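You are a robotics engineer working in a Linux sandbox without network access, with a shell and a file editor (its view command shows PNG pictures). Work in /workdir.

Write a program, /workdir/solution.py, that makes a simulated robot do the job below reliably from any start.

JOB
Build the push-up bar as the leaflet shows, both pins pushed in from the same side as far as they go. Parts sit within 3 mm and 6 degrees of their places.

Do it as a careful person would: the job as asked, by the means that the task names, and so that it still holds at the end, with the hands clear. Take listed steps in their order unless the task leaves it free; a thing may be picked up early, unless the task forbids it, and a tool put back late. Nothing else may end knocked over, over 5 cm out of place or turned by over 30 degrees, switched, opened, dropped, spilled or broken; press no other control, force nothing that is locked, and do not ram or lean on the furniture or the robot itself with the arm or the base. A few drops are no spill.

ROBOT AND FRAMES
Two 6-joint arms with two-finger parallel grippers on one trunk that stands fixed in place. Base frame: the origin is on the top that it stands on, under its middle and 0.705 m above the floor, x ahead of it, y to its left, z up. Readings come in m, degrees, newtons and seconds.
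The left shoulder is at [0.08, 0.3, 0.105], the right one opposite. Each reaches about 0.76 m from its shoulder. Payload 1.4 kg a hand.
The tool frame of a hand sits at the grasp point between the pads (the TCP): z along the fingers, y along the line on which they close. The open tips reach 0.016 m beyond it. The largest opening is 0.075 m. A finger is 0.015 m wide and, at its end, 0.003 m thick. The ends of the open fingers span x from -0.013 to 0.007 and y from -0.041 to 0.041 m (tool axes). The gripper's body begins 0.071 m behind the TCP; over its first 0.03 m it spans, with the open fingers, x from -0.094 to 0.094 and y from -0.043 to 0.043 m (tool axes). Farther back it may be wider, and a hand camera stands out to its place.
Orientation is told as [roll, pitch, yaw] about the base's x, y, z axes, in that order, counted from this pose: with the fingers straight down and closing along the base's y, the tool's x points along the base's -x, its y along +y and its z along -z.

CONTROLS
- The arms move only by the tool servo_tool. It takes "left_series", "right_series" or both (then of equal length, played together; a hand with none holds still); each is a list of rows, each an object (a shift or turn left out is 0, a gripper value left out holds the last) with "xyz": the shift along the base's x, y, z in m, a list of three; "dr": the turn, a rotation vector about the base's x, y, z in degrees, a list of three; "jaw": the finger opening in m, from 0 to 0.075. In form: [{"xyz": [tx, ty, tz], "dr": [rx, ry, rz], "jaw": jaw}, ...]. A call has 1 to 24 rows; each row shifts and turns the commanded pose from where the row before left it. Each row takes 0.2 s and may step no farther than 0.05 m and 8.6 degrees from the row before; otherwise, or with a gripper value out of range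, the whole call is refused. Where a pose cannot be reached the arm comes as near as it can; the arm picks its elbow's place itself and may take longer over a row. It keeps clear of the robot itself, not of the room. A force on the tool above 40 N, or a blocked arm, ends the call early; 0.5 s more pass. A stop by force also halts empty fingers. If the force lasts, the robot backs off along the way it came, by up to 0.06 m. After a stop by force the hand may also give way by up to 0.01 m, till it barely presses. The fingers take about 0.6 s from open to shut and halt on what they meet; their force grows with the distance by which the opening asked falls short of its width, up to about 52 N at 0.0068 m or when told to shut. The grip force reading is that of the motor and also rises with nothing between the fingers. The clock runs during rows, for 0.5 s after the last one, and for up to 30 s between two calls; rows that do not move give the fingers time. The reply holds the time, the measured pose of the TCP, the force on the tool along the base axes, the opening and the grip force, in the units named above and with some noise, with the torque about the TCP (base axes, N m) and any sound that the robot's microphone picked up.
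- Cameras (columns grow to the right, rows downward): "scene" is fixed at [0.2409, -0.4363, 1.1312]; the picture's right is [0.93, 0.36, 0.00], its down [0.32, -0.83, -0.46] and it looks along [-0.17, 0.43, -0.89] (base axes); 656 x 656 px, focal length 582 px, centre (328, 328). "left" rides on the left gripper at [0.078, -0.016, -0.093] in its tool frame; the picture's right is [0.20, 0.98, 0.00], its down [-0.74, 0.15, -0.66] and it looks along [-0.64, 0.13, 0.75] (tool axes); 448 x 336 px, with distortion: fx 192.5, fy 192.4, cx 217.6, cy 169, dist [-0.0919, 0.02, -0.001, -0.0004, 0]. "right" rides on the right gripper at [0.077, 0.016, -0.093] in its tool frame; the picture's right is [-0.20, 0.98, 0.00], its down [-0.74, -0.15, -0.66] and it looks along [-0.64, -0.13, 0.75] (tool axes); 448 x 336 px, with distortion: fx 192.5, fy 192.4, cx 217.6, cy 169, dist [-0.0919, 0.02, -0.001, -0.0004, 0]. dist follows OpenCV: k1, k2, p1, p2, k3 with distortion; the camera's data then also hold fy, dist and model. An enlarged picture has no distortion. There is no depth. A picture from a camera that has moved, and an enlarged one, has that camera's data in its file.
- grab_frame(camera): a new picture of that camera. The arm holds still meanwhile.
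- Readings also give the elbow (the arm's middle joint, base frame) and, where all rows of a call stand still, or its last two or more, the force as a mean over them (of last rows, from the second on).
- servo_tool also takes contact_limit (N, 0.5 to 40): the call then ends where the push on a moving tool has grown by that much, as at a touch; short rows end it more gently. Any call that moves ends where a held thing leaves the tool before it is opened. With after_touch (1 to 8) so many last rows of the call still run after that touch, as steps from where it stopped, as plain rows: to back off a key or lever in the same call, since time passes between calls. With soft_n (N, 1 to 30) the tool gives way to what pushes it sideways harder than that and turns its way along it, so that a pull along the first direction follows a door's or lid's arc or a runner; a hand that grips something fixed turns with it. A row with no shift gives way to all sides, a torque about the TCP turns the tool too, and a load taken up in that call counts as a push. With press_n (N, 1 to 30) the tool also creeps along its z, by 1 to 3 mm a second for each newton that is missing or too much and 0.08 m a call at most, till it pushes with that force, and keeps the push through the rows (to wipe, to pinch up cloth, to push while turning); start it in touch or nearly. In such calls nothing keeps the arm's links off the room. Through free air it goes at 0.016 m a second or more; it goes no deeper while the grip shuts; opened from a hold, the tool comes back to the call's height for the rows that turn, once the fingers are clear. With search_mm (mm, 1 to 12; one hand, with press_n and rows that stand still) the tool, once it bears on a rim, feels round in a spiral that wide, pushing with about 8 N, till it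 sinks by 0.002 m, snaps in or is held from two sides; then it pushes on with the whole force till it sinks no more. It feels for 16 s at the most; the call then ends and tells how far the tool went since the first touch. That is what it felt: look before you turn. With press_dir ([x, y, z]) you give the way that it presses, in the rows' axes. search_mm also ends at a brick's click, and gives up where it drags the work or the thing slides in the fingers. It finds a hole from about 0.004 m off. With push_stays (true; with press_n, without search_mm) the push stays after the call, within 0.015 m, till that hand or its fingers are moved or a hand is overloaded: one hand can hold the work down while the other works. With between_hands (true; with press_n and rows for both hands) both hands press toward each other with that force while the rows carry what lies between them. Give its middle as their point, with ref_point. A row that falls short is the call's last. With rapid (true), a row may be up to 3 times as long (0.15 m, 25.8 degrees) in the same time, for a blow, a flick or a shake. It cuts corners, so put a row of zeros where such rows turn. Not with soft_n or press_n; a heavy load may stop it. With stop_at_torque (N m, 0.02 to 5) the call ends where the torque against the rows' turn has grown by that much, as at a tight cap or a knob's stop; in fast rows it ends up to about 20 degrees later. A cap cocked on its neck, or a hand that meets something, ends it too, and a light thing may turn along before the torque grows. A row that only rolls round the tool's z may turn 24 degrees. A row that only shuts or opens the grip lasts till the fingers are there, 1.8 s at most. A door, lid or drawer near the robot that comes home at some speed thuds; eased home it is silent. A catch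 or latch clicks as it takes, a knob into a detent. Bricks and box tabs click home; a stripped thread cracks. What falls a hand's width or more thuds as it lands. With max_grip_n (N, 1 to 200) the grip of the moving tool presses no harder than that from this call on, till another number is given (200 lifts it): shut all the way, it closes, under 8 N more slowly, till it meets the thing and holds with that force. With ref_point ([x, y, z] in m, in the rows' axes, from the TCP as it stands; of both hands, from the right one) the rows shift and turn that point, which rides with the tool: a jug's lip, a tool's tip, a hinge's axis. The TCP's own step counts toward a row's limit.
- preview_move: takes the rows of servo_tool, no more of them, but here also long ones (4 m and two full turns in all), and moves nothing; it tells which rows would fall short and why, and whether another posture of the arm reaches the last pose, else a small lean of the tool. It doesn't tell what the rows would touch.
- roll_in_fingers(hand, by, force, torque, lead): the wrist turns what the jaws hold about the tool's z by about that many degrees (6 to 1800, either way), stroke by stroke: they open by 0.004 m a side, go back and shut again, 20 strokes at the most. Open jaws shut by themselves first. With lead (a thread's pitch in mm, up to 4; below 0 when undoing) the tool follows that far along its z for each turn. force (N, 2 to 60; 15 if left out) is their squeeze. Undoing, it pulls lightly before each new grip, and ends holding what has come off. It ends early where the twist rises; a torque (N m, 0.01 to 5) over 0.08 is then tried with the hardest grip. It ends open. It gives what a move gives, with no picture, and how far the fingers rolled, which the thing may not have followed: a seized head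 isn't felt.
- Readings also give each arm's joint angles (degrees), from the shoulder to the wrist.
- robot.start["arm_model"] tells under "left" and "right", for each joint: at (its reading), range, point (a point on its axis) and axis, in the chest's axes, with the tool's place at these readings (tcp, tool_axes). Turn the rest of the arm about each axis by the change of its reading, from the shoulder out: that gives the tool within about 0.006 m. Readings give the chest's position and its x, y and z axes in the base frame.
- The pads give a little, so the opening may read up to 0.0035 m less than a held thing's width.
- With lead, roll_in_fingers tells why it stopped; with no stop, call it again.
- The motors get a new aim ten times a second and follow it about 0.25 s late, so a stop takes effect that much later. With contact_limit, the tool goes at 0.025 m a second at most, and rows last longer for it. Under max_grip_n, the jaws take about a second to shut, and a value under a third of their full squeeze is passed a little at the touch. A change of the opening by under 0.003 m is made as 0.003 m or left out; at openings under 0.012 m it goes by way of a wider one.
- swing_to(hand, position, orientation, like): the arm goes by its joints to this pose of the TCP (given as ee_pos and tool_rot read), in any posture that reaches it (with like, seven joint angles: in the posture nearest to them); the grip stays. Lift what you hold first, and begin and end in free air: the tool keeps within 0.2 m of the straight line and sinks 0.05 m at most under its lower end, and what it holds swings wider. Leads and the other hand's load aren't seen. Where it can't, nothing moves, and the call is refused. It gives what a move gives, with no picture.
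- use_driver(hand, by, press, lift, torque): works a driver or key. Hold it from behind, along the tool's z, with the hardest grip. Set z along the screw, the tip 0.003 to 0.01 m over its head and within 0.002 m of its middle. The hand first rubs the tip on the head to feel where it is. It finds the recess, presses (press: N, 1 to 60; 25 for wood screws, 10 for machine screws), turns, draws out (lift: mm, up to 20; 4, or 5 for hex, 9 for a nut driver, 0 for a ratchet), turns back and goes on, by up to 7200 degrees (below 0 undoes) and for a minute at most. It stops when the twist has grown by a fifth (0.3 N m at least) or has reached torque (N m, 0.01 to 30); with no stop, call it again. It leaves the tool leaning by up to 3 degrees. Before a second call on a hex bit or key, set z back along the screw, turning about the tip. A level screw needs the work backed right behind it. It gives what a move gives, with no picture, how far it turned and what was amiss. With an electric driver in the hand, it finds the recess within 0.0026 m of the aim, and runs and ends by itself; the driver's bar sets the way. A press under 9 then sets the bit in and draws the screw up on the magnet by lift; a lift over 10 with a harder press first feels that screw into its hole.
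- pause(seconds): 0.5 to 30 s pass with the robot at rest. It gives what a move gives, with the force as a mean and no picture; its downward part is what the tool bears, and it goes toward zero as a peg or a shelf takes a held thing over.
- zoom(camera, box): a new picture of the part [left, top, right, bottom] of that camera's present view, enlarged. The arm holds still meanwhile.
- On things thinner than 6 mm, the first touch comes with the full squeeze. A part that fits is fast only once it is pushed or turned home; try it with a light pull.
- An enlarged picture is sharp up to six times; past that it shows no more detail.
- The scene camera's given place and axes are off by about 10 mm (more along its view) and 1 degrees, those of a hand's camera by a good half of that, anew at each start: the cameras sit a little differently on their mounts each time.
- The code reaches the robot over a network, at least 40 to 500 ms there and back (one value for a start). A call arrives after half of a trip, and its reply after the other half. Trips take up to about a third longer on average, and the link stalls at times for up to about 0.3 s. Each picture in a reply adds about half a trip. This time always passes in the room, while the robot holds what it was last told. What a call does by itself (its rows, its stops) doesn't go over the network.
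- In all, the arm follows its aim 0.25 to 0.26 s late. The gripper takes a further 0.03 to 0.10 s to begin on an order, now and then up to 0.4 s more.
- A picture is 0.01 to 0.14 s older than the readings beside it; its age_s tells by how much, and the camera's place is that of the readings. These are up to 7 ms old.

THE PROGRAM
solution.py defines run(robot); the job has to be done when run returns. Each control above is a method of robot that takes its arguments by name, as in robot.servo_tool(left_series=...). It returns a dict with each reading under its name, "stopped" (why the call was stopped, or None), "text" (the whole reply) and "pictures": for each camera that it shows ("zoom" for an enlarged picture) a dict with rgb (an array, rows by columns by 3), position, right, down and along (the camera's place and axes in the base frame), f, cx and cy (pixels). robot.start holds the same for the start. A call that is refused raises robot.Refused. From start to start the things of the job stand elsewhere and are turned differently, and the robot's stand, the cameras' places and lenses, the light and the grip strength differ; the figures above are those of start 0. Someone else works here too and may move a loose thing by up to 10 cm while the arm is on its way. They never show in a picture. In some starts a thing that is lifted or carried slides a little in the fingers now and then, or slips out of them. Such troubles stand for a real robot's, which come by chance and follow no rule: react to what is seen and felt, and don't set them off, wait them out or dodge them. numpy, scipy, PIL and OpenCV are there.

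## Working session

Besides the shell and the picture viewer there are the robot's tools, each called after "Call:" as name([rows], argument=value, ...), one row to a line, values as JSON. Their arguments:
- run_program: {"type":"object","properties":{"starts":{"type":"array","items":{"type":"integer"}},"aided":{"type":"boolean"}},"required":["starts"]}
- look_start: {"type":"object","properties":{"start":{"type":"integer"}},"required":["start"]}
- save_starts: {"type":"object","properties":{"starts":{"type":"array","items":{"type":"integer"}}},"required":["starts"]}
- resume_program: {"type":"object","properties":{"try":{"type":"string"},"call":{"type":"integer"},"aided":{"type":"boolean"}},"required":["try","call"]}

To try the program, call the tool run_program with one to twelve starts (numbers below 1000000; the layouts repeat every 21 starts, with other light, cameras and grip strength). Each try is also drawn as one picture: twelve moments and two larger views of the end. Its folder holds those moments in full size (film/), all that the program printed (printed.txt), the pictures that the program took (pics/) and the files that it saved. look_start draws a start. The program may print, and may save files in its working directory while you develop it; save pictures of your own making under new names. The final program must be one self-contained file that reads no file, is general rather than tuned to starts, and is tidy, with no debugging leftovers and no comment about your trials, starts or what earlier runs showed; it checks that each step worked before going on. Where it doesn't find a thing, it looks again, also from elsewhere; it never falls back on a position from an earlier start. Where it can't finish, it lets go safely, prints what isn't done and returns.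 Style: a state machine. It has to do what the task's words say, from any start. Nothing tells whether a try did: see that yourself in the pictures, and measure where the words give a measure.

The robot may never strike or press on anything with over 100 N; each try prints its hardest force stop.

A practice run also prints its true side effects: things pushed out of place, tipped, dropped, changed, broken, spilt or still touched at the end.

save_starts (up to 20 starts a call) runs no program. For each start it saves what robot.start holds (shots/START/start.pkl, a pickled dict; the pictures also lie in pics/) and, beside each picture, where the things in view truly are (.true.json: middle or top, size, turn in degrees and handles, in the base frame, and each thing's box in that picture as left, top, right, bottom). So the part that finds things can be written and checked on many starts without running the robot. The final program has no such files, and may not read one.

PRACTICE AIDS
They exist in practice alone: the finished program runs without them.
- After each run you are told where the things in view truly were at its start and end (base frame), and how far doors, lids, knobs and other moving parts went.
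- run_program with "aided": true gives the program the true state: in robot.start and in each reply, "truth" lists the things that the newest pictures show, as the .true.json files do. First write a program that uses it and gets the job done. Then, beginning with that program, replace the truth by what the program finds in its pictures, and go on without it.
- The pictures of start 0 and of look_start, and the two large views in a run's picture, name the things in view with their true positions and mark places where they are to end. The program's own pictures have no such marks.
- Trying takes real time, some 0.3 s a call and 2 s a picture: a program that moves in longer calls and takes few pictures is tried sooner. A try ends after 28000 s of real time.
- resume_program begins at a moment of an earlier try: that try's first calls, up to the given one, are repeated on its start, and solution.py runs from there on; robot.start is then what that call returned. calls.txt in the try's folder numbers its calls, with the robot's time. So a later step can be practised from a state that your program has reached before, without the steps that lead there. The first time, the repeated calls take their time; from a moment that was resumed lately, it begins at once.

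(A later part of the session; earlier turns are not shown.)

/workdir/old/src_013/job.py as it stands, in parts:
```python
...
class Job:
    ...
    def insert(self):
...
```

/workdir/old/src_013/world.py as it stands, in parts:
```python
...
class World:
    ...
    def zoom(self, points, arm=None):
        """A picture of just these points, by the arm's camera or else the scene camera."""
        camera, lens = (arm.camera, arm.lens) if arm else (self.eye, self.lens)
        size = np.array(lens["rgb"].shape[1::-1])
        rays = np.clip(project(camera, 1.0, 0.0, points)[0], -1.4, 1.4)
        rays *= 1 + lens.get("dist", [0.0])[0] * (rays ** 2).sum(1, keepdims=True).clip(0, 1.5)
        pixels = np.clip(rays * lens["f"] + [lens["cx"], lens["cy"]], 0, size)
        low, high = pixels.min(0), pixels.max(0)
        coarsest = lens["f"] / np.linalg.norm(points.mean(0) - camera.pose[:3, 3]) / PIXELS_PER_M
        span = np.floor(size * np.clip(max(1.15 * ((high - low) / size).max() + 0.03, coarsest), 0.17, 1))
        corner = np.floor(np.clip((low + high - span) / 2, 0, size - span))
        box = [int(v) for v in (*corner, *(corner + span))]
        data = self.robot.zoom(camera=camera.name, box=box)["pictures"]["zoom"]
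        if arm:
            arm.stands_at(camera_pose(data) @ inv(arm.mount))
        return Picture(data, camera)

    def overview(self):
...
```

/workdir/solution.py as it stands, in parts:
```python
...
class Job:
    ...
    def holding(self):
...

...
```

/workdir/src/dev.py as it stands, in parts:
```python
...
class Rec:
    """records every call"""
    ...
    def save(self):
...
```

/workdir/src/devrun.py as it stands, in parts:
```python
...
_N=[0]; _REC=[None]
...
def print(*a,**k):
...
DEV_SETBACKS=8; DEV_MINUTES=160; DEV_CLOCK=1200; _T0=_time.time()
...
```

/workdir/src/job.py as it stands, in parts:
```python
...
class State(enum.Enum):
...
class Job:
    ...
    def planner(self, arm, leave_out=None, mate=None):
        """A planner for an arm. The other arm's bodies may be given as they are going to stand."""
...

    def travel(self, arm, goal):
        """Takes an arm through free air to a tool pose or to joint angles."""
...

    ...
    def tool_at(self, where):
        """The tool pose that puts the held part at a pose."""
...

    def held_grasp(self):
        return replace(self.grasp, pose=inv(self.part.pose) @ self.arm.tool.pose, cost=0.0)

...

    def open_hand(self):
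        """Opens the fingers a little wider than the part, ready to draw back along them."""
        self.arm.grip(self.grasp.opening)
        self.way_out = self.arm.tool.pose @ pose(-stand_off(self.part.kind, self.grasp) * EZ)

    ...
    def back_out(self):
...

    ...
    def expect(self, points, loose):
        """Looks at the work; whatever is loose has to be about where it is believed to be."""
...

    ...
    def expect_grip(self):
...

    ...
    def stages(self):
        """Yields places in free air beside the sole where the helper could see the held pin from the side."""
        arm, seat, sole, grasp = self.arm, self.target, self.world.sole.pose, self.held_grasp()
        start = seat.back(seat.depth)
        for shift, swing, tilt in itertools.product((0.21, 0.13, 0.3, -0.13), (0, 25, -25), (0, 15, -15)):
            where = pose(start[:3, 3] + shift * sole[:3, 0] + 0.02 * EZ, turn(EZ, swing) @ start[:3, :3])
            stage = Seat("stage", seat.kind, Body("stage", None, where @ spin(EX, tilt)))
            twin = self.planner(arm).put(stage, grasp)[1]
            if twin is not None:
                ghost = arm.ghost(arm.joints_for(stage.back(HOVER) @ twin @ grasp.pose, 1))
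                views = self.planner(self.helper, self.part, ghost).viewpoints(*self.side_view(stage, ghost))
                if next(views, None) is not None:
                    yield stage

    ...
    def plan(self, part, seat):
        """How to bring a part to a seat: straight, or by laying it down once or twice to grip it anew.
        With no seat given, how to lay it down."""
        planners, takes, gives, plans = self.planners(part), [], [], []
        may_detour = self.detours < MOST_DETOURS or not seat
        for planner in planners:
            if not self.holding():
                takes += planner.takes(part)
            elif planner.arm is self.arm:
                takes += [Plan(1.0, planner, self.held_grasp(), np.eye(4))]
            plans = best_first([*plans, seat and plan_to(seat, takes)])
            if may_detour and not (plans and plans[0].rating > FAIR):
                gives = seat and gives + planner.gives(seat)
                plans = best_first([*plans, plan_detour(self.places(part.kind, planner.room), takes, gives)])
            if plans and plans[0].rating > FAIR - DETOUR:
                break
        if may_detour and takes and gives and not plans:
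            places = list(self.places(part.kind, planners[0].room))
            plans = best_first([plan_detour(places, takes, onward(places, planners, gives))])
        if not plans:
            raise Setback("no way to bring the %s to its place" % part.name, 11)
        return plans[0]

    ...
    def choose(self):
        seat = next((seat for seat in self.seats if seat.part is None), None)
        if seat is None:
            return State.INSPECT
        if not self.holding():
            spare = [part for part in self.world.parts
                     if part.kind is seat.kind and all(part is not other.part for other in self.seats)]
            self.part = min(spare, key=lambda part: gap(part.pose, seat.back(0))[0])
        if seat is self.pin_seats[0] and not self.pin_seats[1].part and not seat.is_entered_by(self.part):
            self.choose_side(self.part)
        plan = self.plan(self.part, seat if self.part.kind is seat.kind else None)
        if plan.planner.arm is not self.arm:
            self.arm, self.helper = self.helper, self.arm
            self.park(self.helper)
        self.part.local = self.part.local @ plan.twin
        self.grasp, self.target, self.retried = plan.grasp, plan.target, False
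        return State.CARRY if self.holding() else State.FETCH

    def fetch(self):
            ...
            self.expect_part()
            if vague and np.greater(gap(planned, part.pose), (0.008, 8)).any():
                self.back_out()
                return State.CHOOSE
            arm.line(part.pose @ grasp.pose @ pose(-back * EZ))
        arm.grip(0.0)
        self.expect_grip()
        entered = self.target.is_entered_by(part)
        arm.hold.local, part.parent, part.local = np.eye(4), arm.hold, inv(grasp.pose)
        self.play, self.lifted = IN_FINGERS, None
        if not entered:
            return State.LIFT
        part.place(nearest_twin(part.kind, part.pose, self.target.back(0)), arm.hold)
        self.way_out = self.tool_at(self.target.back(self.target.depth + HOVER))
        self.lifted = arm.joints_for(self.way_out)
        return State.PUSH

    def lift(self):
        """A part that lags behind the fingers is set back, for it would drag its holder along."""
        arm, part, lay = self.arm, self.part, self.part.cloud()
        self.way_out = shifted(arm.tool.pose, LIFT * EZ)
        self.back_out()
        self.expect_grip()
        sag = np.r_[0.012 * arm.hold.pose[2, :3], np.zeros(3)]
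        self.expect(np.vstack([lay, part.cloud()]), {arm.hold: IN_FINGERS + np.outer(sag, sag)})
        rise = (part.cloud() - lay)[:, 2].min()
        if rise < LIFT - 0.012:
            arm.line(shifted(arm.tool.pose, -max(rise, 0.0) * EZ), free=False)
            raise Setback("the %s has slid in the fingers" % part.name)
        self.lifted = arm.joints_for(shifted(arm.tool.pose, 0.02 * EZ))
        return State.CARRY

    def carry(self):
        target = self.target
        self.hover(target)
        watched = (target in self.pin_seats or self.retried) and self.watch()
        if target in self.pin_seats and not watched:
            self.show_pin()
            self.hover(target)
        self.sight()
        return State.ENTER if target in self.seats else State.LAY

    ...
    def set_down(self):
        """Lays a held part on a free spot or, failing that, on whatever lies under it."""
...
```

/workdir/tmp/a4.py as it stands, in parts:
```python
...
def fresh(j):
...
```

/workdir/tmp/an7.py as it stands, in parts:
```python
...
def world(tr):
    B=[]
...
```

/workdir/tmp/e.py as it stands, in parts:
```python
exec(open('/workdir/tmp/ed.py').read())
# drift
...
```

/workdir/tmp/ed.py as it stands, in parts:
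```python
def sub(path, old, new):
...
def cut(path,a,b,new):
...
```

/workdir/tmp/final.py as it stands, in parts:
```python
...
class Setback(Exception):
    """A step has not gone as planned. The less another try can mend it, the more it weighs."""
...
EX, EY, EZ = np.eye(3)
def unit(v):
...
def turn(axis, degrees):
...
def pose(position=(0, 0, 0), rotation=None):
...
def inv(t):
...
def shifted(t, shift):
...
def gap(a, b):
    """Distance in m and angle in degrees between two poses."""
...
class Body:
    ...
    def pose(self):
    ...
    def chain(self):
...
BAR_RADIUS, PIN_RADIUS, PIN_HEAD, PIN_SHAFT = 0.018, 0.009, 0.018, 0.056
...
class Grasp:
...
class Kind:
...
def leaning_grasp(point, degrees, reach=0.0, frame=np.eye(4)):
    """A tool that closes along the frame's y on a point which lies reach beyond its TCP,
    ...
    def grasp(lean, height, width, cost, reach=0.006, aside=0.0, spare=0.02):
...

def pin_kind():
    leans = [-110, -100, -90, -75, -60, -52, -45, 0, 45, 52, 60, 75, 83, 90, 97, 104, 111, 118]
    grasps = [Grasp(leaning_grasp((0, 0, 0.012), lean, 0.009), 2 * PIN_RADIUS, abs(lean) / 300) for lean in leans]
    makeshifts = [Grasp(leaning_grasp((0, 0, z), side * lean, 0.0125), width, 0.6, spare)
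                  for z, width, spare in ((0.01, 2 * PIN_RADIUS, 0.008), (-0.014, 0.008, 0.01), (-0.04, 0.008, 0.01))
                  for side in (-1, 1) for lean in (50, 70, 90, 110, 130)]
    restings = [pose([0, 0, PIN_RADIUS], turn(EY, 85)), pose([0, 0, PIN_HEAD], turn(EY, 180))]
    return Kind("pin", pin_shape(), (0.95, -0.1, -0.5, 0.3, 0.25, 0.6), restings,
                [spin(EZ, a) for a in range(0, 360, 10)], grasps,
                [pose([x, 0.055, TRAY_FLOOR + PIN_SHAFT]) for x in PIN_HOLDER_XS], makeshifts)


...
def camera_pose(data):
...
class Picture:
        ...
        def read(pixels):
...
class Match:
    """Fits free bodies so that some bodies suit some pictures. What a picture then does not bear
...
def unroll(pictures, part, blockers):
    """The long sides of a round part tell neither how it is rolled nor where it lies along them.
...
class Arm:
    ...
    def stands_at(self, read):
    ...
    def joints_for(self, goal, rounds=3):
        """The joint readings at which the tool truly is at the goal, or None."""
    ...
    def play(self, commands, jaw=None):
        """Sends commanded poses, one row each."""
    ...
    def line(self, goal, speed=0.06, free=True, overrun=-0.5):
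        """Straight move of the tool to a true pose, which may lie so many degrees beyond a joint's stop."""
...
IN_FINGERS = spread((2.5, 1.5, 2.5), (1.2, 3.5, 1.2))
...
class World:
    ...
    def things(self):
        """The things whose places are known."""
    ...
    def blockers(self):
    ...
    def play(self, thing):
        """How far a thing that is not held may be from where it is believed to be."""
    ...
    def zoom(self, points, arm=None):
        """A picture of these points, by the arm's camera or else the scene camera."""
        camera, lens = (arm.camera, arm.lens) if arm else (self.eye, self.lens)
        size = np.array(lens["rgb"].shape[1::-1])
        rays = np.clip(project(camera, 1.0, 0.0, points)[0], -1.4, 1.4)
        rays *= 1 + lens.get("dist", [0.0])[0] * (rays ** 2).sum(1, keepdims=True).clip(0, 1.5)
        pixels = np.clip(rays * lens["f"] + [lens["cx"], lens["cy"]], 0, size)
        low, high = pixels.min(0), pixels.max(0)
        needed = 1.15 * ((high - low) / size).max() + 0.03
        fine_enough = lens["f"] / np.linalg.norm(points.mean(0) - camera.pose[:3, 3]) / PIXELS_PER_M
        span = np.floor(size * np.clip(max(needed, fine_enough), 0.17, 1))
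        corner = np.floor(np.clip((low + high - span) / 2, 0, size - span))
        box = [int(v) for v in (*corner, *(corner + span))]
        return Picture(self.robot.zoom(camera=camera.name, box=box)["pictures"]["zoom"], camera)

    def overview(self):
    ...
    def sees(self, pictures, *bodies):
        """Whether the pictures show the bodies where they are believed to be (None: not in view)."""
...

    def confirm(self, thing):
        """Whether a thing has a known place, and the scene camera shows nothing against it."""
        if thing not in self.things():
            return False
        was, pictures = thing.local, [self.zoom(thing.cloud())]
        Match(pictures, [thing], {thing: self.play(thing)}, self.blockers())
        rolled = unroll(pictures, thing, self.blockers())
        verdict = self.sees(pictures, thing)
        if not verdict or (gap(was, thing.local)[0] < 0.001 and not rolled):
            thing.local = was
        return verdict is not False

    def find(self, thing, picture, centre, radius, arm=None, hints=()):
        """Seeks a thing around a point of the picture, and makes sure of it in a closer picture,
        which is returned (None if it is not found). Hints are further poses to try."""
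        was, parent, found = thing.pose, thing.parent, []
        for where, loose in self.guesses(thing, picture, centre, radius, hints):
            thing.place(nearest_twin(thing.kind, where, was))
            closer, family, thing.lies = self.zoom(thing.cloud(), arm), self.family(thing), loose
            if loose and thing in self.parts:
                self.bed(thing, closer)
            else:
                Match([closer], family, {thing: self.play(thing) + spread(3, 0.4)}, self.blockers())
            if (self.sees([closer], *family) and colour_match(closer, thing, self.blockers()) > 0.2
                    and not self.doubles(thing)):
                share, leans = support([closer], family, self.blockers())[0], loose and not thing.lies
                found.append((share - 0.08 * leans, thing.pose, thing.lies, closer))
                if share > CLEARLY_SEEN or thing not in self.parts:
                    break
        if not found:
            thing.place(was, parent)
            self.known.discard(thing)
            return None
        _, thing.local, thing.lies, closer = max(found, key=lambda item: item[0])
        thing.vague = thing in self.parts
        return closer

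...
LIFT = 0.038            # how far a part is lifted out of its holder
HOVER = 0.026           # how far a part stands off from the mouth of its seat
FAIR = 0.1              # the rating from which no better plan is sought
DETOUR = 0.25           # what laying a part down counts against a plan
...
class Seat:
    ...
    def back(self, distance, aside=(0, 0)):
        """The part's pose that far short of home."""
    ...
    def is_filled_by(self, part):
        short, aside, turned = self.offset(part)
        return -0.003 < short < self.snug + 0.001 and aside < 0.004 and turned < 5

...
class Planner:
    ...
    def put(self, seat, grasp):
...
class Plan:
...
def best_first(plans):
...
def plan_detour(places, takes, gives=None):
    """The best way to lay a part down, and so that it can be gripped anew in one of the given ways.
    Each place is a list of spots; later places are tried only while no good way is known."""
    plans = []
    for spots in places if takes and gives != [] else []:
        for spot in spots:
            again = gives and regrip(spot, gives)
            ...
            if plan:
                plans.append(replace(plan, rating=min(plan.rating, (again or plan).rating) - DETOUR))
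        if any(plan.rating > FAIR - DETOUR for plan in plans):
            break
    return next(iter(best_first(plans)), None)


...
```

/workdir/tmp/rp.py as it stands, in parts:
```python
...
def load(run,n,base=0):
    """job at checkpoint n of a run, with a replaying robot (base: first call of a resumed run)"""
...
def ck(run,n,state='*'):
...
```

```bash
cd /workdir; cat tmp/ed.py; cat > tmp/e1.py <<'E'
exec(open('/workdir/tmp/ed.py').read())
sub('world','''        return Picture(self.robot.zoom(camera=camera.name, box=box)["pictures"]["zoom"], camera)
''','''        data = self.robot.zoom(camera=camera.name, box=box)["pictures"]["zoom"]
        if arm:     # it may have crept on since its last move
            arm.stands_at(camera_pose(data) @ inv(arm.mount))
        return Picture(data, camera)
''')
cut('world','    def confirm(self, thing):','    def find(self',
'''    def confirm(self, thing):
        """Whether a thing has a known place, and the scene camera shows nothing against it.
        It takes a clear shift across the line of sight to tell that a part has left its seat."""
        if thing not in self.things():
            return False
        was, cloud = thing.local, thing.cloud()
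        pictures = [self.zoom(cloud)]
        Match(pictures, [thing], {thing: self.play(thing)}, self.blockers())
        rolled = unroll(pictures, thing, self.blockers())
        verdict = self.sees(pictures, thing)
        shifts = np.cross(thing.cloud() - cloud, unit(cloud.mean(0) - self.eye.pose[:3, 3]))
        seated = self.sole in thing.chain()[1:]
        if not verdict or (np.linalg.norm(shifts, axis=1).max() < (0.0035 if seated else 0.001) and not rolled):
            thing.local = was
        return verdict is not False

''')
sub('kinds','''    restings = [pose([0, 0, PIN_RADIUS], turn(EY, 85))''','''    makeshifts += [Grasp(leaning_grasp((0, side * aside, z), lean, 0.0125), width, 0.7, 0.008)    # to wedge it off a wall
                   for z, width, aside in ((0.01, 2 * PIN_RADIUS, 0.008), (-0.012, 0.008, 0.005), (-0.04, 0.008, 0.005))
                   for side in (-1, 1) for lean in (-110, -90, -70, 70, 90, 110)]
    restings = [pose([0, 0, PIN_RADIUS], turn(EY, 85))''')
sub('job','''        arm.hold.local, part.parent, part.local = np.eye(4), arm.hold, inv(grasp.pose)
''','''        arm.hold.local, part.parent, part.local = np.eye(4), arm.hold, inv(grasp.pose)
        part.local[1, 3] = 0.0      # the fingers centre it
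''')
cut('job','    def lift(self):','    def carry(self',
'''    def lift(self):
        """A part that lags behind the fingers is set back, for it would drag its holder along."""
        arm, part, lay = self.arm, self.part, self.part.cloud()
        self.way_out = shifted(arm.tool.pose, LIFT * EZ)
        self.back_out()
        self.expect_grip()
        sag = np.r_[0.012 * arm.hold.pose[2, :3], np.zeros(3)]
        self.expect(np.vstack([lay, part.cloud()]), {arm.hold: IN_FINGERS + np.outer(sag, sag)})
        if (arm.tool.pose - arm.hold.pose)[2, 3] > 0.014:
            rise = (part.cloud() - lay)[:, 2].min()
            arm.line(shifted(arm.tool.pose, -max(rise, 0.0) * EZ), free=False)
            raise Setback("the %s has slid in the fingers" % part.name)
        self.lifted = arm.joints_for(shifted(arm.tool.pose, 0.02 * EZ))
        return State.CARRY

''')
cut('job','    def held_grasp(self):','    def open_hand(self',
'''    def held_grasps(self):
        """The grasp as it is seen to be and, while that differs little, as it was meant to be."""
        grasps = [replace(self.grasp, pose=inv(self.part.pose) @ self.arm.tool.pose, cost=0.0)]
        if np.less(gap(self.arm.hold.local, np.eye(4)), (0.01, 6)).all():
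            grasps.append(replace(self.grasp, pose=inv(self.part.local), cost=0.5))
        return grasps

    def hover(self, target):
        """Takes the held part through free air to just before a target."""
        twins = (self.planner(self.arm).put(target, grasp)[1] for grasp in self.held_grasps())
        twin = next((twin for twin in twins if twin is not None), None)
        if twin is None:
            raise Setback("the place for the %s is out of reach" % self.part.name)
        self.part.local = self.part.local @ inv(twin)
        goal, self.way_out = self.tool_at(target.back(target.depth + HOVER)), None
        self.travel(self.arm, goal)
        self.target, self.way_out = target, goal

''')
sub('job','self.world.sole.pose, self.held_grasp()','self.world.sole.pose, self.held_grasps()[0]')
sub('job','''                takes += [Plan(1.0, planner, self.held_grasp(), np.eye(4))]''','''                takes += [Plan(1.0, planner, grasp, np.eye(4)) for grasp in self.held_grasps()]''')
E
python tmp/e1.py; cat > tmp/b6.py <<'E'
__name__='x'
exec(open('/workdir/tmp/a4.py').read())
for run,n in [('026_start123',437),('026_start124',383),('026_start115',439),('026_start106',151),('026_start118',370),('026_start119',573)]:
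    j=fresh(ck(run,n,'RECOVER')); t=j.part; seat=next(s for s in j.seats if s.part is None)
    t0=time.time()
    try: p=j.plan(t,seat); print(run,'%.2f'%p.rating,p.planner.arm.hand,p.target.name,p.grasp.width,p.grasp.pose[:3,3],(t.pose@p.twin@p.grasp.pose)[:3,2],end=' ')
    except Setback as e: print(run,e,end=' ')
    print('%.0fs'%(time.time()-t0))
E
python tmp/b6.py
```

```text
def sub(path, old, new):
    path='/workdir/src/%s.py'%path; s=open(path).read(); assert s.count(old)==1,(path,old,s.count(old)); open(path,'w').write(s.replace(old,new))
def cut(path,a,b,new):
    path='/workdir/src/%s.py'%path; s=open(path).read(); i=s.index(a); j=s.index(b,i) if b else len(s); open(path,'w').write(s[:i]+new+s[j:])
026_start123 -0.76 right spot 0.008 [ 0.01  0.01 -0.01] [-0.53  0.12 -0.84] 40s
026_start124 0.01 left spot 0.018 [-0.01  0.01  0.01] [ 0.17 -0.09 -0.98] 5s
026_start115 -0.24 left spot 0.018 [-0.01  0.01  0.01] [ 0.15  0.21 -0.97] 113s
026_start106 0.25 right spot 0.03 [-0.   -0.    0.05] [ 0.19  0.09 -0.98] 6s
026_start118 0.23 left spot 0.018 [-0.01  0.    0.02] [ 0.84 -0.02 -0.54] 1s
026_start119 0.15 left spot 0.018 [-0.01  0.    0.02] [ 0.86  0.01 -0.5 ] 15s
```

```bash
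cd /workdir; cat > tmp/e1.py <<'E'
exec(open('/workdir/tmp/ed.py').read())
cut('kinds','    makeshifts += [Grasp(leaning_grasp((0, side * aside','    restings = [pose([0, 0, PIN_RADIUS]',
'''    wedges = ((0.01, 2 * PIN_RADIUS, 0.004), (0.01, 2 * PIN_RADIUS, 0.007), (-0.012, 0.008, 0.005))
    makeshifts += [Grasp(leaning_grasp((0, side * aside, z), lean, 0.0125), width, 0.5 + 50 * aside, 0.008)
                   for z, width, aside in wedges for side in (-1, 1) for lean in (-110, -90, -70, 70, 90, 110)]
''')
sub('kinds','''def pin_kind():
''','''def pin_kind():
    """Where it lies along a wall, the hand comes down off centre, and one finger wedges it away."""
''')
sub('plan','''        if any(plan.rating > FAIR - DETOUR for plan in plans):
''','''        if any(plan.rating > min(FAIR, best_first(takes)[0].rating - 0.2) - DETOUR for plan in plans):
''')
sub('job','''        plan = self.plan(self.part, seat if self.part.kind is seat.kind else None)
''','''        try:
            plan = self.plan(self.part, seat if self.part.kind is seat.kind else None)
        except Setback:
            self.set_down()
            raise
''')
E
python tmp/e1.py; python tmp/b6.py
```

```text
026_start123 -0.81 right spot 0.008 [ 0.01  0.01 -0.01] [-0.53  0.12 -0.84] 10s
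026_start124 -0.17 left spot 0.008 [-0.01  0.01 -0.01] [ 0.17 -0.09 -0.98] 6s
026_start115 -0.46 left spot 0.008 [-0.01  0.01 -0.01] [-0.2   0.05 -0.98] 7s
026_start106 0.25 right spot 0.03 [-0.   -0.    0.05] [ 0.19  0.09 -0.98] 6s
026_start118 0.23 left spot 0.018 [-0.01  0.    0.02] [ 0.84 -0.02 -0.54] 1s
026_start119 0.15 left spot 0.018 [-0.01  0.    0.02] [ 0.86  0.01 -0.5 ] 14s
```

```bash
cd /workdir; sed -n '/^CHOOSE #513/,/^SURVEY #54/p' runs/026_start122/dev.txt | cut -c1-200; echo; sed -n '/^PUSH #38/,/^SURVEY #399/p' runs/026_start119/dev.txt | cut -c1-200; echo; sed -n '/^CHOOSE #79/,/^SURVEY #9/p' runs/026_start114/dev.txt | cut -c1-200;  python tmp/sum.py 026_start121 026_start108 026_start110
```

```text
CHOOSE #513 t=1126
  plan right grip bar -> grip bar z in part (0.0 0.2 -1.0) 2s
FETCH #513 t=1126
   #518 [r s100/87 t77/31 u49/57 u86/61 g86/137 p69/27] [s s99/221 u96/169 g89/71] dR(-1.1 -0.6 0.8 0.2 -0.4 0.0) dgrip(-0.5 0.1 0.2 -0.1 1.5 0.4) 1s
   #521 [r s99/86 t74/18 u73/69 u83/43 g78/131 p91/29] [s s100/213 u94/149 g88/62] dR(-0.0 1.6 -0.7 -0.0 0.3 -0.1) 2s
   #524 [r s100/67 u53/71 u88/13 g84/121 p76/24] [s s99/209 u94/149 g87/62] 2s
PUSH #526 t=1173
   #529 [r s100/54 t95/24 u80/68 g85/94 p89/27] [s s99/171 u92/132 g90/51] 2s
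      short 1.5 aside 1.4 turned 0.6 (-1.2 0.4) w34.9
RELEASE #529 t=1174
CHECK #531 t=1180
   #534 [r s100/87 t73/22 u81/64 u90/58 g85/137 p86/32] [s s100/213 u98/140 g69/63] 4s
      seated 2.3
  released  ERRgri(1.7 0.6 -0.2)
CHOOSE #534 t=1183
  plan right pin -> second pin z in part (-0.9 0.0 -0.5) 35s
FETCH #534 t=1183
   #537 [r t91/280 p67/52] dR(1.0 4.3 -1.2 -0.6 0.4 -0.1) dpin(-0.1 -0.9 1.8 2.1 2.0 0.0) ERRgri(1.7 0.6 -0.2) 2s
   #539 [r t94/237 p77/53] dR(-0.3 -0.4 2.4 0.2 -0.1 -0.0) dpin(-0.1 1.2 -0.0 -0.2 0.1 -0.0) ERRgri(1.7 0.6 -0.2) 1s
   #541 [r t89/197 p82/47] dR(1.3 -2.9 -2.3 0.0 0.1 0.1) dtray(0.2 1.3 -0.1 0.0 -0.0 0.0) ERRgri(1.7 0.6 -0.2) 1s
LIFT #543 t=1234
  SETBACK #543 Setback the right arm cannot reach there
RECOVER #543 t=1234
SURVEY #545 t=1238

PUSH #388 t=549
   #391 [l s94/123 u99/25 g93/74] [s s89/302 t95/64 u86/159 u87/152 g87/231] 1s
      short 14.1 aside 0.6 turned 1.0 (-0.3 0.4) w34.8
   #394 [l s96/120 u90/25 g92/76] [s s86/300 t93/64 u84/169 u91/148 g88/215] dsock(-0.5 -0.2 0.2 1.0 -0.2 0.1) dsock(-0.3 -0.2 -0.0 1.2 -0.0 -0.1) ERRupr(-0.3 0.4 -1.7) 2s
      short 0.7 aside 3.2 turned 1.1 (0.7 -2.9) w34.8
RELEASE #394 t=556
CHECK #396 t=561
   #399 [l s96/151 u93/78 g94/106] [s s82/392 u87/217 u89/184 g85/280] dgrip(0.4 0.9 0.1 5.3 -0.1 -0.0) 1s
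      seated 0.5
  SETBACK #399 Setback the grip bar is not home
RECOVER #399 t=563
SURVEY #399 t=563

CHOOSE #79 t=97
  plan left upright -> spot z in part (-1.0 0.0 -0.3) 6s
FETCH #79 t=97
   #83 [l s60/44 t66/92 u85/245 u89/22 g67/26] [s s100/54 t91/206 u96/180] dL(0.5 -2.7 0.6 -0.0 0.1 -0.2) 1s
   #86 [l s34/37 t79/95 u76/256 u91/22 g42/17] [s s100/54 t92/207 u95/192] dL(0.3 1.8 0.4 0.5 -0.1 -0.0) 3s
   #89 [l s68/24 t69/67 u86/269] [s s100/54 t92/207 u91/109] 1s
LIFT #91 t=138
   SLIDE
  SETBACK #95 Setback the upright is not between the fingers
RECOVER #95 t=144
SURVEY #97 t=148
026_start121: S
  l upr>fir
  l upr>fir !!#40 the upright has slid in the fingers S {#53 upright scene -> (328.1 200.5 18.9)(-0.0 0.0 1.0) 0.92 3s}
  l upr>fir !!#70 dropped on purpose !!#71 the left arm was stopped: stopped in row 10 (left hand): the held thin S {#87 upright scene -> None 27s} {#92 upright scene -> None 20s} {#97 upright scene -> None 12s} {#102 upright scene -> None 13s} {#110 upright left -> None 11s} {#117 upright left -> (344.3 173.9 21.6)(-0.0 0.0 1.0) 0.87 9s}
  l upr>fir E 16/0.7 5/0.5 P 0.8 =0.9
  l upr>sec E 21/1.0 7/0.4 P 0.6 =0.4
  l gri>gri !!#202 dropped on purpose S {#213 grip bar scene -> (501.3 84.1 23.2)(0.2 -0.5 0.8) 0.95 4s}
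  l gri>gri E 42/3.7 40/1.0 34/0.6 P 17.4 1.0 =0.0
  l pin>spo L =-1.1
  l pin>fir !!#297 dropped on purpose S {#312 pin scene -> (297.0 -57.8 9.1)(-0.5 -0.8 0.1) 0.81 11s}
  r pin>fir
  r pin>fir E 62/6.0 60/9.3 64/4.2 63/2.0 62/0.8 50/0.9 P 39.2 28.7 19.2 9.8 2.8 Pr =2.6 =0.4 =0.4
  l pin>spo L =-0.9
  l pin>sec E !!#453 dropped on purpose S {#467 pin scene -> (394.1 -7.4 8.7)(0.9 -0.4 0.1) 0.93 3s}
  r pin>sec E 61/1.4 62/1.3 56/12.1 56/4.7 61/6.4 62/2.6 61/3.2 61/1.5 61/2.8 62/1.0 54/1.2 !!#541 the second pin does not go in E 64/0.6 48/1.3 P 33.3 19.5 6.2 0.3 Pr =0.2 =0.0 =0.1 I BUILT
026_start108: S
  l upr>fir
  l upr>fir !!#38 the upright has slid in the fingers S {#51 upright scene -> (303.4 168.5 19.4)(-0.0 0.0 1.0) 0.86 3s}
  l upr>fir E 21/0.6 10/0.8 P 1.1 =0.4
  l upr>sec E 21/3.3 !!#97 dropped on purpose S {#110 upright scene -> (261.9 47.6 52.7)(-0.1 1.0 -0.3) 0.87 18s}
  l upr>spo L =-0.1
  r upr>sec
  r upr>sec E 19/0.9 8/0.3 P 1.2 =1.0
  l gri>gri !!#187 the grip bar has slid in the fingers S {#199 grip bar scene -> (475.7 125.4 22.2)(0.0 -0.0 1.0) 0.93 2s}
  l gri>gri !!#215 the grip bar has slid in the fingers S {#227 grip bar scene -> (469.3 128.0 22.3)(0.0 -0.0 1.0) 0.93 2s}
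  l gri>gri !!#242 the grip bar has slid in the fingers S {#254 grip bar scene -> (466.3 126.6 22.2)(0.0 -0.0 1.0) 0.93 3s}
  l gri>gri !!#270 the grip bar has slid in the fingers S {#282 grip bar scene -> (465.9 128.0 22.2)(0.0 -0.0 1.0) 0.94 3s}
  l gri>gri !!#298 the grip bar has slid in the fingers S {#310 grip bar scene -> (464.4 134.0 20.3)(-0.1 -0.1 1.0) 0.92 3s}
  l gri>gri
  l gri>gri !!#331 the left arm was stopped: stopped in row 8 (left hand): the held thin S {#345 grip bar scene -> (457.5 -11.8 18.9)(-0.6 0.5 0.6) 0.88 5s}
  r gri>gri E 41/3.6 46/0.4 32/0.7 P 18.5 3.8 0.3 =-0.1
  r pin>fir !!#402 dropped on purpose S {#417 pin scene -> (413.2 264.3 60.4)(-0.0 -0.0 1.0) 0.97 4s}
  r gri>gri P 0.6 =0.1
  r pin>fir E 61/6.1 63/3.9 62/3.3 63/1.4 47/0.8 P 32.6 18.5 5.0 0.3 Pr =1.0 =0.4 =0.3
  l pin>spo L =-0.7
  r pin>sec E 63/7.9 63/4.3 62/2.7 62/2.0 62/1.0 48/1.1 P 33.6 21.6 7.6 0.3 Pr =0.3 =0.1 =0.1 I BUILT
026_start110: S
  l upr>fir
  l upr>fir E 22/2.4 17/2.1 17/2.5 21/1.0 10/0.3 P 0.8 =0.8
  l upr>sec !!#69 dropped on purpose E 19/3.7 19/2.7 20/1.1 7/0.6 P 0.8 =0.7
  l gri>gri !!#114 dropped on purpose S {#126 grip bar scene -> (240.3 -148.2 17.7)(-0.3 1.0 0.2) 0.89 6s}
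  r gri>gri E 45/2.7 46/1.8 46/1.5 45/1.1 36/2.6 45/0.9 33/0.7 P 20.3 4.9 2.8 2.0 =0.2
  l pin>spo L =0.2
  l pin>fir E 60/2.0 61/4.0 61/2.0 61/1.3 47/0.9 P 32.3 21.7 7.8 -0.0 Pr =-0.0 =0.0 =-0.0
  l pin>spo !!#291 dropped on purpose S {#306 pin scene -> None 12s} {#311 pin scene -> None 14s} {#315 pin scene -> (432.7 313.4 60.4)(-0.1 -0.0 1.0) 0.95 3s}
  l pin>spo L =-0.2
  l pin>sec !!#354 dropped on purpose S {#369 pin scene -> None 14s} {#374 pin scene -> (410.6 115.9 12.8)(-0.4 -0.9 0.1) 0.81 10s}
  l pin>sec E 61/1.3 62/1.3 49/1.1 P 34.9 21.9 10.1 0.7 Pr =1.0 =-0.0 =0.1 I BUILT
```

```bash
cd /workdir; grep -l "sole False\|tray False" runs/*/dev.txt; grep -h "MISSING" runs/02[456]*/dev.txt | sed 's/.*MISSING//' | sort | uniq -c | sort -rn | head -20; for d in runs/02[456]*; do python - "$d" <<'E'
import sys,re
t=open(sys.argv[1]+'/dev.txt').read()
m=re.findall(r"\('sole', '\((\S+) (\S+) \S+\)', (\S+)\), \('tray', '\((\S+) (\S+) \S+\)', (\S+)\)",t)
import numpy as np
a=np.array(m,float)
if len(a): print(sys.argv[1][5:],np.abs(a-a[0]).max(0).round(0))
E
done; head -20 src/x1.py src/x2.py src/x3.py src/x4.py
```

```text
runs/025_start13/dev.txt
      4  pin 5s
      3  grip bar 4s
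      1  tool,pin 6s
      1  tool,grip bar 4s
      1  tool,grip bar 2s
      1  pin 7s
      1  pin 3s
      1  hold 7s
      1  grip bar 3s
024_start15 [0. 1. 0. 0. 0. 0.]
024_start16 [0. 0. 0. 0. 0. 0.]
024_start19 [0. 0. 0. 0. 1. 0.]
024_start21 [1. 1. 0. 0. 1. 0.]
024_start23 [0. 0. 0. 0. 0. 0.]
024_start26 [1. 1. 0. 0. 0. 0.]
024_start27 [0. 0. 0. 0. 0. 0.]
024_start39 [0. 0. 0. 2. 2. 0.]
025_start0 [0. 0. 0. 0. 1. 0.]
025_start1 [0. 0. 0. 0. 0. 0.]
025_start10 [0. 0. 0. 0. 0. 0.]
025_start11 [ 1.  0.  0. 23. 48. 13.]
025_start12 [1. 0. 0. 1. 1. 0.]
025_start13 [  3.   1.   1.  19. 227.  45.]
025_start2 [1. 1. 0. 0. 0. 0.]
025_start3 [0. 0. 0. 0. 0. 0.]
025_start4 [0. 0. 0. 1. 1. 0.]
025_start6 [0. 0. 0. 0. 1. 0.]
025_start7 [0. 0. 0. 1. 1. 0.]
025_start8 [1. 1. 0. 0. 1. 0.]
026_start106 [1. 0. 0. 0. 0. 0.]
026_start108 [1. 1. 0. 1. 1. 0.]
026_start110 [0. 1. 0. 0. 1. 0.]
026_start114 [1. 1. 0. 0. 2. 0.]
026_start115 [0. 0. 0. 0. 1. 0.]
026_start118 [0. 0. 0. 0. 1. 0.]
026_start119 [1. 0. 0. 1. 0. 0.]
026_start120 [0. 0. 0. 0. 0. 0.]
026_start121 [13.  8.  3. 19. 67. 20.]
026_start122 [1. 0. 0. 1. 0. 0.]
026_start123 [0. 0. 0. 0. 0. 0.]
026_start124 [0. 0. 0. 1. 2. 0.]
==> src/x1.py <==
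def patch(job,state):
    job.watchers=[]
    sh=pin_shape()
    for p in job.world.parts[3:]:
        p.shape=p.kind.shape=sh
        if p.parent is job.world.tray: p.local=p.local@pose([0,0,-0.001])
    for s in job.seats[3:]: s.depth=PIN_SHAFT
    return state

==> src/x2.py <==
def patch(job,state):
    arm,seat=job.arm,job.target
    print('pin in tool',apply(inv(arm.tool.pose),apply(job.part.pose,[[0,0,0],[0,0,.018]]))*1000)
    for d in (0.008,0.003,0.0,-0.003,-0.007):
        arm.line(job.tool_at(seat.back(d)),0.03,free=False)
        print('  push',d,mmdeg(job.miss()),arm.reply['left_mean force'],[l for l in arm.reply['text'].split('\n') if 'sound' in l or 'click' in l or 'hear' in l])
        try: job.sight()
        except Setback as e: print(e)
        print([(o['name'][4:8],(np.array(o['centre'])*1000).astype(int).tolist(),o['tilt']) for o in _REC[0].log[-1][2]['truth'][:4]])
    arm.line(job.tool_at(seat.back(0.004)),0.03,free=False); job.sight()
    print([(o['name'][4:8],(np.array(o['centre'])*1000).astype(int).tolist(),o['tilt']) for o in _REC[0].log[-1][2]['truth'][:4]])
    return State.DONE

==> src/x3.py <==
DEV_SETBACKS=18; MOST_SETBACKS=40
_DROPS={'upright':[None,0.3,None],'grip bar':[0.6,0.3,None],'pin':[0.5,0.7,0.4,None,None,None,0.2,0.9]}
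_hover=Job.hover
def _hover2(self,target):
    L=_DROPS[self.part.name]; share=L.pop(0) if L and target.name!='stage' else None
    if share is None: return _hover(self,target)
    arm=self.arm; sw=arm.swing
    def swing(path):
        del arm.swing
        sw(path[:max(1,int(share*len(path)))]); print('   DROP at',_v(1000*self.part.pose[:3,3])); arm.grip(self.grasp.width+0.02); arm.grip(0.0)
        raise Setback('dropped on purpose')
    arm.swing=swing
    try: _hover(self,target)
    finally: arm.__dict__.pop('swing',None)
Job.hover=_hover2
def patch(job,state):
    for a in job.world.arms.values(): a.failures=[]
    return state

==> src/x4.py <==
def run(robot):
    job=Job(robot); w=job.world; rng=np.random.default_rng(1); out=[]
    for arm in w.arms.values():
        arm.swing([arm.q + [0, -4, -6, -2, 0, 0], arm.q + [0, -14, -8, -4, 0, 0]]); job.park(arm)
    for hand,other in (('right','left'),('left','right')):
        arm=w.arms[hand]; s=SIDE[hand]
        arm.swing([np.array([35.,-10,80,70,90,0])])
        n=0
        while n<170:
            c=[(0.06,-0.3*s),(0,0),(0.06,0.3*s)][n%3]
            p=np.r_[c+rng.uniform([-.03,-.15],[.17,.15]),rng.uniform(.03,.14)]
            t=pose(p,Rotation.from_euler('zyz',rng.uniform([0,0,0],[360,70,360]),degrees=True).as_matrix()@TOOL_DOWN)
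            q=inverse(hand,t)
            if joint_margin(q)<5: continue
            n+=1
            q0=inverse(hand,arm.command); sh=1-np.linspace(1,0,25)[1:]**1.6
            qs=[q0+k*(q-q0) for k in sh]; ps=[arm.command]+[forward(hand,x) for x in qs]
            rows=[{"xyz":(b[:3,3]-a[:3,3]).tolist(),"dr":np.degrees(rotvec(b[:3,:3]@a[:3,:3].T)).tolist()} for a,b in zip(ps,ps[1:])]
            try: text=robot.preview_move(**{hand+'_series':rows})['text']
            except robot.Refused as e: text='REFUSED '+str(e)
```

```bash
cd /workdir; cat mk.sh src/dev.py; python - <<'E'
exec(open('/workdir/tmp/ed.py').read())
sub('plan','''        return -0.003 < short < self.snug + 0.001 and aside < 0.004 and turned < 5''','''        return -0.003 < short < self.snug + 0.001 and aside < 0.004 and turned < 8''')
E
for r in 123:437 124:383 115:439; do d=runs/026_start${r%:*}; n=${r#*:}; ls $d/ck_${n}_*; grep -n "^ *$n[ .:]" $d/calls.txt | cut -c1-200; done; sed -n 430,440p runs/026_start123/calls.txt | cut -c1-160
```

```text
#!/bin/bash
# mk.sh [checkpoint] [extra.py]
cd /workdir/src; (cat head.py kin.py shapes.py kinds.py vis.py find.py arm.py world.py plan.py job.py dev.py devrun.py; echo "RESUME='${1:+/workdir/$1}'"; [ -n "$2" ] && cat $2) > ../solution.py; cd ..; python -c "import solution"

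# ---------------------------------------------------------------- dev helpers
import pickle as _pickle, time as _time, traceback as _tb
np.set_printoptions(precision=2, suppress=True, linewidth=200)
class Rec:
    """records every call"""
    def __init__(self, robot):
        self._r = robot; self.start = robot.start; self.Refused = robot.Refused; self.log = [("start", {}, self._strip(robot.start))]
    def _strip(self, r):
        out = dict(r)
        out["pictures"] = {k: {a: b for a, b in p.items() if a != "rgb"} for k, p in r.get("pictures", {}).items()}
        return out
    def __getattr__(self, name):
        if name.startswith('__'): raise AttributeError(name)
        def f(**kw):
            try:
                r = getattr(self._r, name)(**kw)
            except self.Refused as e:
                self.log.append((name, kw, {"refused": str(e)})); raise
            self.log.append((name, kw, self._strip(r)))
            return r
        return f
    def save(self):
        _pickle.dump(self.log, open("log.pkl", "wb"))
def truth(r, name):
    return [o for o in r["truth"] if o["name"] == name]
def tool_frame(yaw, lean=0.0, side=0.0):
    return turn(EZ, yaw) @ turn(EY, -lean) @ turn(EX, side) @ TOOL_DOWN
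def mmdeg(t): return np.r_[t[:3]*1000, np.degrees(t[3:])]
def draw(p,bodies,blockers,k=1,spacing=4):
    im=cv2.resize(np.ascontiguousarray(p.rgb[:,:,::-1]),None,fx=k,fy=k,interpolation=cv2.INTER_CUBIC); so=Solids(blockers)
    for b in bodies:
        pts,ways=p.outline(b,so,spacing)
        if not len(pts): continue
        px,n=p.normals(b,pts,ways); off,c=p.edges_near(px,n,3)
        for (u,v),o,cc in zip(px,off,c):
            cv2.circle(im,(int(round(((u+.5)*k-.5)*16)),int(round(((v+.5)*k-.5)*16))),14,(0,255,0) if abs(o)<1.2 and cc>FAINT else (255,0,255),-1,cv2.LINE_AA,4)
    return im
runs/026_start123/ck_437_RECOVER.pkl
runs/026_start123/ck_437_SURVEY.pkl
437:437 772.1 s zoom
runs/026_start124/ck_383_RECOVER.pkl
runs/026_start124/ck_383_SURVEY.pkl
383:383 663.1 s zoom
runs/026_start115/ck_439_RECOVER.pkl
runs/026_start115/ck_439_SURVEY.pkl
439:439 1037.4 s zoom
430 756.0 s zoom
431 758.6 s zoom
432 762.0 s zoom
433 765.4 s zoom
434 767.2 s zoom
435 768.2 s zoom
436 770.4 s zoom
437 772.1 s zoom
438 780.5 s grab_frame
439 780.8 s zoom
440 781.2 s zoom
```

```bash
cd /workdir; cat > src/x6.py <<'E'
# practice only: goes on from one of several checkpoints
MOMENTS=[('026_start123',437,'RECOVER'),('026_start124',383,'RECOVER'),('026_start115',439,'RECOVER')]
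DEV_CLOCK=5000; DEV_MINUTES=45; DEV_SETBACKS=6
def _key(r): return [(k,round(p['cx'],1),round(p['f'],1)) for k,p in r.get('pictures',{}).items()],r.get('left_ee_pos'),r.get('right_ee_pos')
def run(robot):
    robot=Rec(robot); _REC[0]=robot
    class U(_pickle.Unpickler):
        def persistent_load(self,i): return robot
    try:
        for name,n,st in MOMENTS:
            if _key(_pickle.load(open('/workdir/runs/%s/log.pkl'%name,'rb'))[n][2])==_key(robot.start): break
        else: _b.print('no moment',_key(robot.start)); return
        j,state=U(open('/workdir/runs/%s/ck_%03d_%s.pkl'%(name,n,st),'rb')).load(); _N[0]=n; w=j.world
        for t in [w.sole,w.tray,*w.parts]:
            t.kind.__dict__.update({'sole':sole_kind,'tray':tray_kind,'upright':upright_kind,'grip bar':bar_kind,'pin':pin_kind}[t.name]().__dict__); t.shape=t.kind.shape
        j.setbacks=[]
        for a in w.arms.values(): a.failures=[]
        j.run(State.CHOOSE)
    finally: robot.save()
E
./mk.sh "" x6.py; sed -n 375,386p runs/026_start124/calls.txt
```

```text
375 640.6 s zoom
376 641.3 s zoom
377 643.1 s zoom
378 646.7 s zoom
379 650.3 s zoom
380 651.9 s zoom
381 660.8 s servo_tool
382 662.9 s servo_tool
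383 663.1 s zoom
384 666.8 s grab_frame
385 667.0 s zoom
386 667.4 s zoom
```

Call:
resume_program(try="026_start124", call=383, aided=true)

```text
start 124: the program ran to its end; ended at 663 s after 0 calls; force stops 0; side effects: none; picture: runs/027_start124/film.png
truly, at the start (base frame, m): bar sole middle [0.218, 0.035, 0.012], turned 32.0 degrees; grip bar middle [0.518, 0.231, 0.022], turned 45.0 degrees; bar upright middle [0.366, 0.235, 0.063], turned 45.0 degrees; locking pin middle [0.469, 0.337, 0.041], turned 45.0 degrees; bar upright middle [0.416, 0.284, 0.063], turned 45.0 degrees; locking pin middle [0.515, 0.383, 0.041], turned 45.0 degrees; bar tray middle [0.479, 0.27, 0.014], turned 45.0 degrees; coffee pad middle [0.442, 0.583, 0.018], turned 135.0 degrees; coffee pad middle [0.442, 0.583, 0.006], turned 135.0 degrees; coffee mill middle [0.587, 0.573, 0.083], turned 45.0 degrees; coffee mill crank middle [0.634, 0.62, 0.198], turned to 0.0 degrees (shut 0.0, open 360.0); coffee carafe middle [0.406, 0.693, 0.058], turned -55.0 degrees
truly, at the end (base frame, m): bar sole middle [0.218, 0.035, 0.012], turned 32.0 degrees; grip bar middle [0.218, 0.035, 0.102], turned 32.0 degrees; bar upright middle [0.129, -0.021, 0.066], turned 32.0 degrees; locking pin middle [0.133, -0.026, 0.101], turned -148.0 degrees; bar upright middle [0.307, 0.091, 0.066], turned 31.0 degrees; locking pin middle [0.216, 0.103, 0.007], turned -39.0 degrees; coffee carafe middle [0.406, 0.693, 0.058], turned -55.0 degrees; coffee pad middle [0.442, 0.583, 0.018], turned 135.0 degrees; coffee pad middle [0.442, 0.583, 0.006], turned 135.0 degrees; coffee mill middle [0.587, 0.573, 0.083], turned 45.0 degrees; coffee mill crank middle [0.634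, 0.62, 0.198], turned to 0.0 degrees (shut 0.0, open 360.0); bar tray middle [0.481, 0.268, 0.014], turned 45.0 degrees
truly, parts that move: coffee mill crank turns from 0 (shut) to 360 (open) degrees: 0 at the start, 0 to 0 on the way, 0 at the end
no moment ([('zoom', 310.7, 2711.6)], [0.2355, 0.5092, 0.2598], [0.2121, -0.5665, 0.1883])
```

Call:
resume_program(try="026_start115", call=439, aided=true)

```text
start 115: the program ran to its end; ended at 1038 s after 0 calls; force stops 0; side effects: none; picture: runs/028_start115/film.png
truly, at the start (base frame, m): bar sole middle [0.2, 0.026, 0.012], turned 45.0 degrees; grip bar middle [0.514, 0.241, 0.022], turned 48.0 degrees; bar upright middle [0.362, 0.238, 0.063], turned 48.0 degrees; locking pin middle [0.46, 0.345, 0.041], turned 48.0 degrees; bar upright middle [0.409, 0.289, 0.063], turned 48.0 degrees; locking pin middle [0.504, 0.393, 0.041], turned 48.0 degrees; bar tray middle [0.474, 0.278, 0.014], turned 48.0 degrees; coffee pad middle [0.442, 0.583, 0.018], turned 135.0 degrees; coffee pad middle [0.442, 0.583, 0.006], turned 135.0 degrees; coffee mill middle [0.587, 0.573, 0.083], turned 45.0 degrees; coffee mill drawer middle [0.603, 0.557, 0.032], slid to 0.0 (shut 0.0, open 0.075); coffee mill crank middle [0.634, 0.62, 0.198], turned to 0.0 degrees (shut 0.0, open 360.0); coffee dripper middle [0.404, 0.696, 0.159], turned -55.0 degrees; coffee carafe middle [0.406, 0.693, 0.058], turned -55.0 degrees
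truly, at the end (base frame, m): bar sole middle [0.199, 0.027, 0.012], turned 45.0 degrees; grip bar middle [0.2, 0.027, 0.102], turned 45.0 degrees; bar upright middle [0.126, -0.048, 0.066], turned -135.0 degrees; locking pin middle [0.13, -0.052, 0.101], turned 45.0 degrees; bar upright middle [0.273, 0.102, 0.066], turned 45.0 degrees; locking pin middle [0.315, 0.059, 0.007], turned -37.0 degrees; coffee dripper middle [0.404, 0.696, 0.159], turned -55.0 degrees; coffee pad middle [0.442, 0.583, 0.018], turned 135.0 degrees; coffee carafe middle [0.406, 0.693, 0.058], turned -55.0 degrees; coffee pad middle [0.442, 0.583, 0.006], turned 135.0 degrees; bar tray middle [0.474, 0.278, 0.014], turned 48.0 degrees; coffee mill middle [0.587, 0.573, 0.083], turned 45.0 degrees; coffee mill crank middle [0.634, 0.62, 0.198], turned to 0.0 degrees (shut 0.0, open 360.0); coffee mill drawer middle [0.603, 0.557, 0.032], slid to 0.0 (shut 0.0, open 0.075)
truly, parts that move: coffee mill drawer slides from 0 (shut) to 75 (open) mm: 0 at the start, 0 to 0 on the way, 0 at the end; coffee mill crank turns from 0 (shut) to 360 (open) degrees: 0 at the start, 0 to 0 on the way, 0 at the end
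no moment ([('zoom', 150.7, 3558.0)], [0.2338, 0.5088, 0.2612], [0.2182, -0.5694, 0.1866])
```

```bash
cd /workdir; python tmp/sum.py 027 028
```

```text
(no output)
```

```bash
cd /workdir; ls -la --time-style=full-iso runs/027_start124 runs/028_start115 | head -40; ls -la --time-style=full-iso solution.py src/*.py | cut -c30-; git -C /workdir status 2>/dev/null | head -3
```

```text
runs/027_start124:
total 1552
drwxr-xr-x  4 agent agent    4096 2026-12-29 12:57:40.917465070 +0000 .
drwxr-xr-x 79 agent agent    4096 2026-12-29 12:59:13.605460908 +0000 ..
-rw-r--r--  1 agent agent    7336 1970-01-01 00:00:00.000000000 +0000 calls.txt
drwxr-xr-x  2 agent agent    4096 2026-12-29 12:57:40.905465071 +0000 film
-rw-r--r--  1 agent agent 1423035 1970-01-01 00:00:00.000000000 +0000 film.png
-rw-r--r--  1 agent agent    4937 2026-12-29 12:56:53.456348346 +0000 log.pkl
drwxr-xr-x  2 agent agent    4096 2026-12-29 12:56:53.318575891 +0000 pics
-rw-r--r--  1 agent agent      91 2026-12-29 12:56:53.453467202 +0000 printed.txt
-rw-r--r--  1 agent agent  126681 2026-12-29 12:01:05.532687177 +0000 solution.py

runs/028_start115:
total 1492
drwxr-xr-x  4 agent agent    4096 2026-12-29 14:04:16.993285611 +0000 .
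drwxr-xr-x 79 agent agent    4096 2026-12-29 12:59:13.605460908 +0000 ..
-rw-r--r--  1 agent agent    8594 1970-01-01 00:00:00.000000000 +0000 calls.txt
drwxr-xr-x  2 agent agent    4096 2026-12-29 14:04:16.981285611 +0000 film
-rw-r--r--  1 agent agent 1356025 1970-01-01 00:00:00.000000000 +0000 film.png
-rw-r--r--  1 agent agent    5276 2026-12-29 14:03:05.295486289 +0000 log.pkl
drwxr-xr-x  2 agent agent    4096 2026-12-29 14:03:05.181530328 +0000 pics
-rw-r--r--  1 agent agent      91 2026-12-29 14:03:05.293288831 +0000 printed.txt
-rw-r--r--  1 agent agent  126681 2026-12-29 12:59:13.614319843 +0000 solution.py
81 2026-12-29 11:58:49.621623657 +0000 solution.py
70 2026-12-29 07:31:11.345548390 +0000 src/arm.py
35 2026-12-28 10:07:47.626558969 +0000 src/dev.py
79 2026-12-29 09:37:46.922499145 +0000 src/devrun.py
52 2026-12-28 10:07:47.628205431 +0000 src/e4.py
65 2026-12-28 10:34:25.435828356 +0000 src/e5.py
40 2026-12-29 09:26:22.142677312 +0000 src/find.py
85 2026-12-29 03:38:00.964163388 +0000 src/head.py
33 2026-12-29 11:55:53.563616629 +0000 src/job.py
99 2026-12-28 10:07:47.619423654 +0000 src/kin.py
09 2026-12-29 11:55:53.562702287 +0000 src/kinds.py
25 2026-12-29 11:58:33.524158142 +0000 src/plan.py
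46 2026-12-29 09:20:43.400100658 +0000 src/shapes.py
35 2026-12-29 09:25:59.528987498 +0000 src/vis.py
76 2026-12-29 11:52:34.325977826 +0000 src/world.py
64 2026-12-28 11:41:05.015997051 +0000 src/x1.py
45 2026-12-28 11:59:19.916043233 +0000 src/x2.py
81 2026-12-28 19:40:16.391274083 +0000 src/x3.py
96 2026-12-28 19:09:50.301132715 +0000 src/x4.py
95 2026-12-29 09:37:46.922330233 +0000 src/x5.py
39 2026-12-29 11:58:49.609623657 +0000 src/x6.py
```

```bash
cd /workdir; python - <<'E'
s=open('src/x6.py').read()
s=s.replace(",r.get('left_ee_pos'),r.get('right_ee_pos')","").replace("DEV_MINUTES=45","DEV_MINUTES=22")
open('src/x6.py','w').write(s)
E
./mk.sh "" x6.py; python - <<'E'
import pickle,sys
sys.path.insert(0,'/workdir')
import solution as S
a=pickle.load(open('/workdir/runs/028_start115/log.pkl','rb'))[0][2]
b=pickle.load(open('/workdir/runs/026_start115/log.pkl','rb'))[439][2]
print(S._key(a),S._key(b),S._key(a)==S._key(b))
class U(pickle.Unpickler):
    def persistent_load(self,i): return None
j,st=U(open('/workdir/runs/026_start115/ck_439_RECOVER.pkl','rb')).load(); print(st,j.part.pose[:3,3],j.holding(),j.arm.read[:3,3],j.helper.read[:3,3],a['left_ee_pos'],a['right_ee_pos'])
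E
```

```text
[('zoom', 150.7, 3558.0)] [('zoom', 150.7, 3558.0)] True
RECOVER [0.3  0.04 0.01] False [0.23 0.51 0.26] [ 0.22 -0.57  0.18] [0.2338, 0.5088, 0.2612] [0.2182, -0.5694, 0.1866]
```

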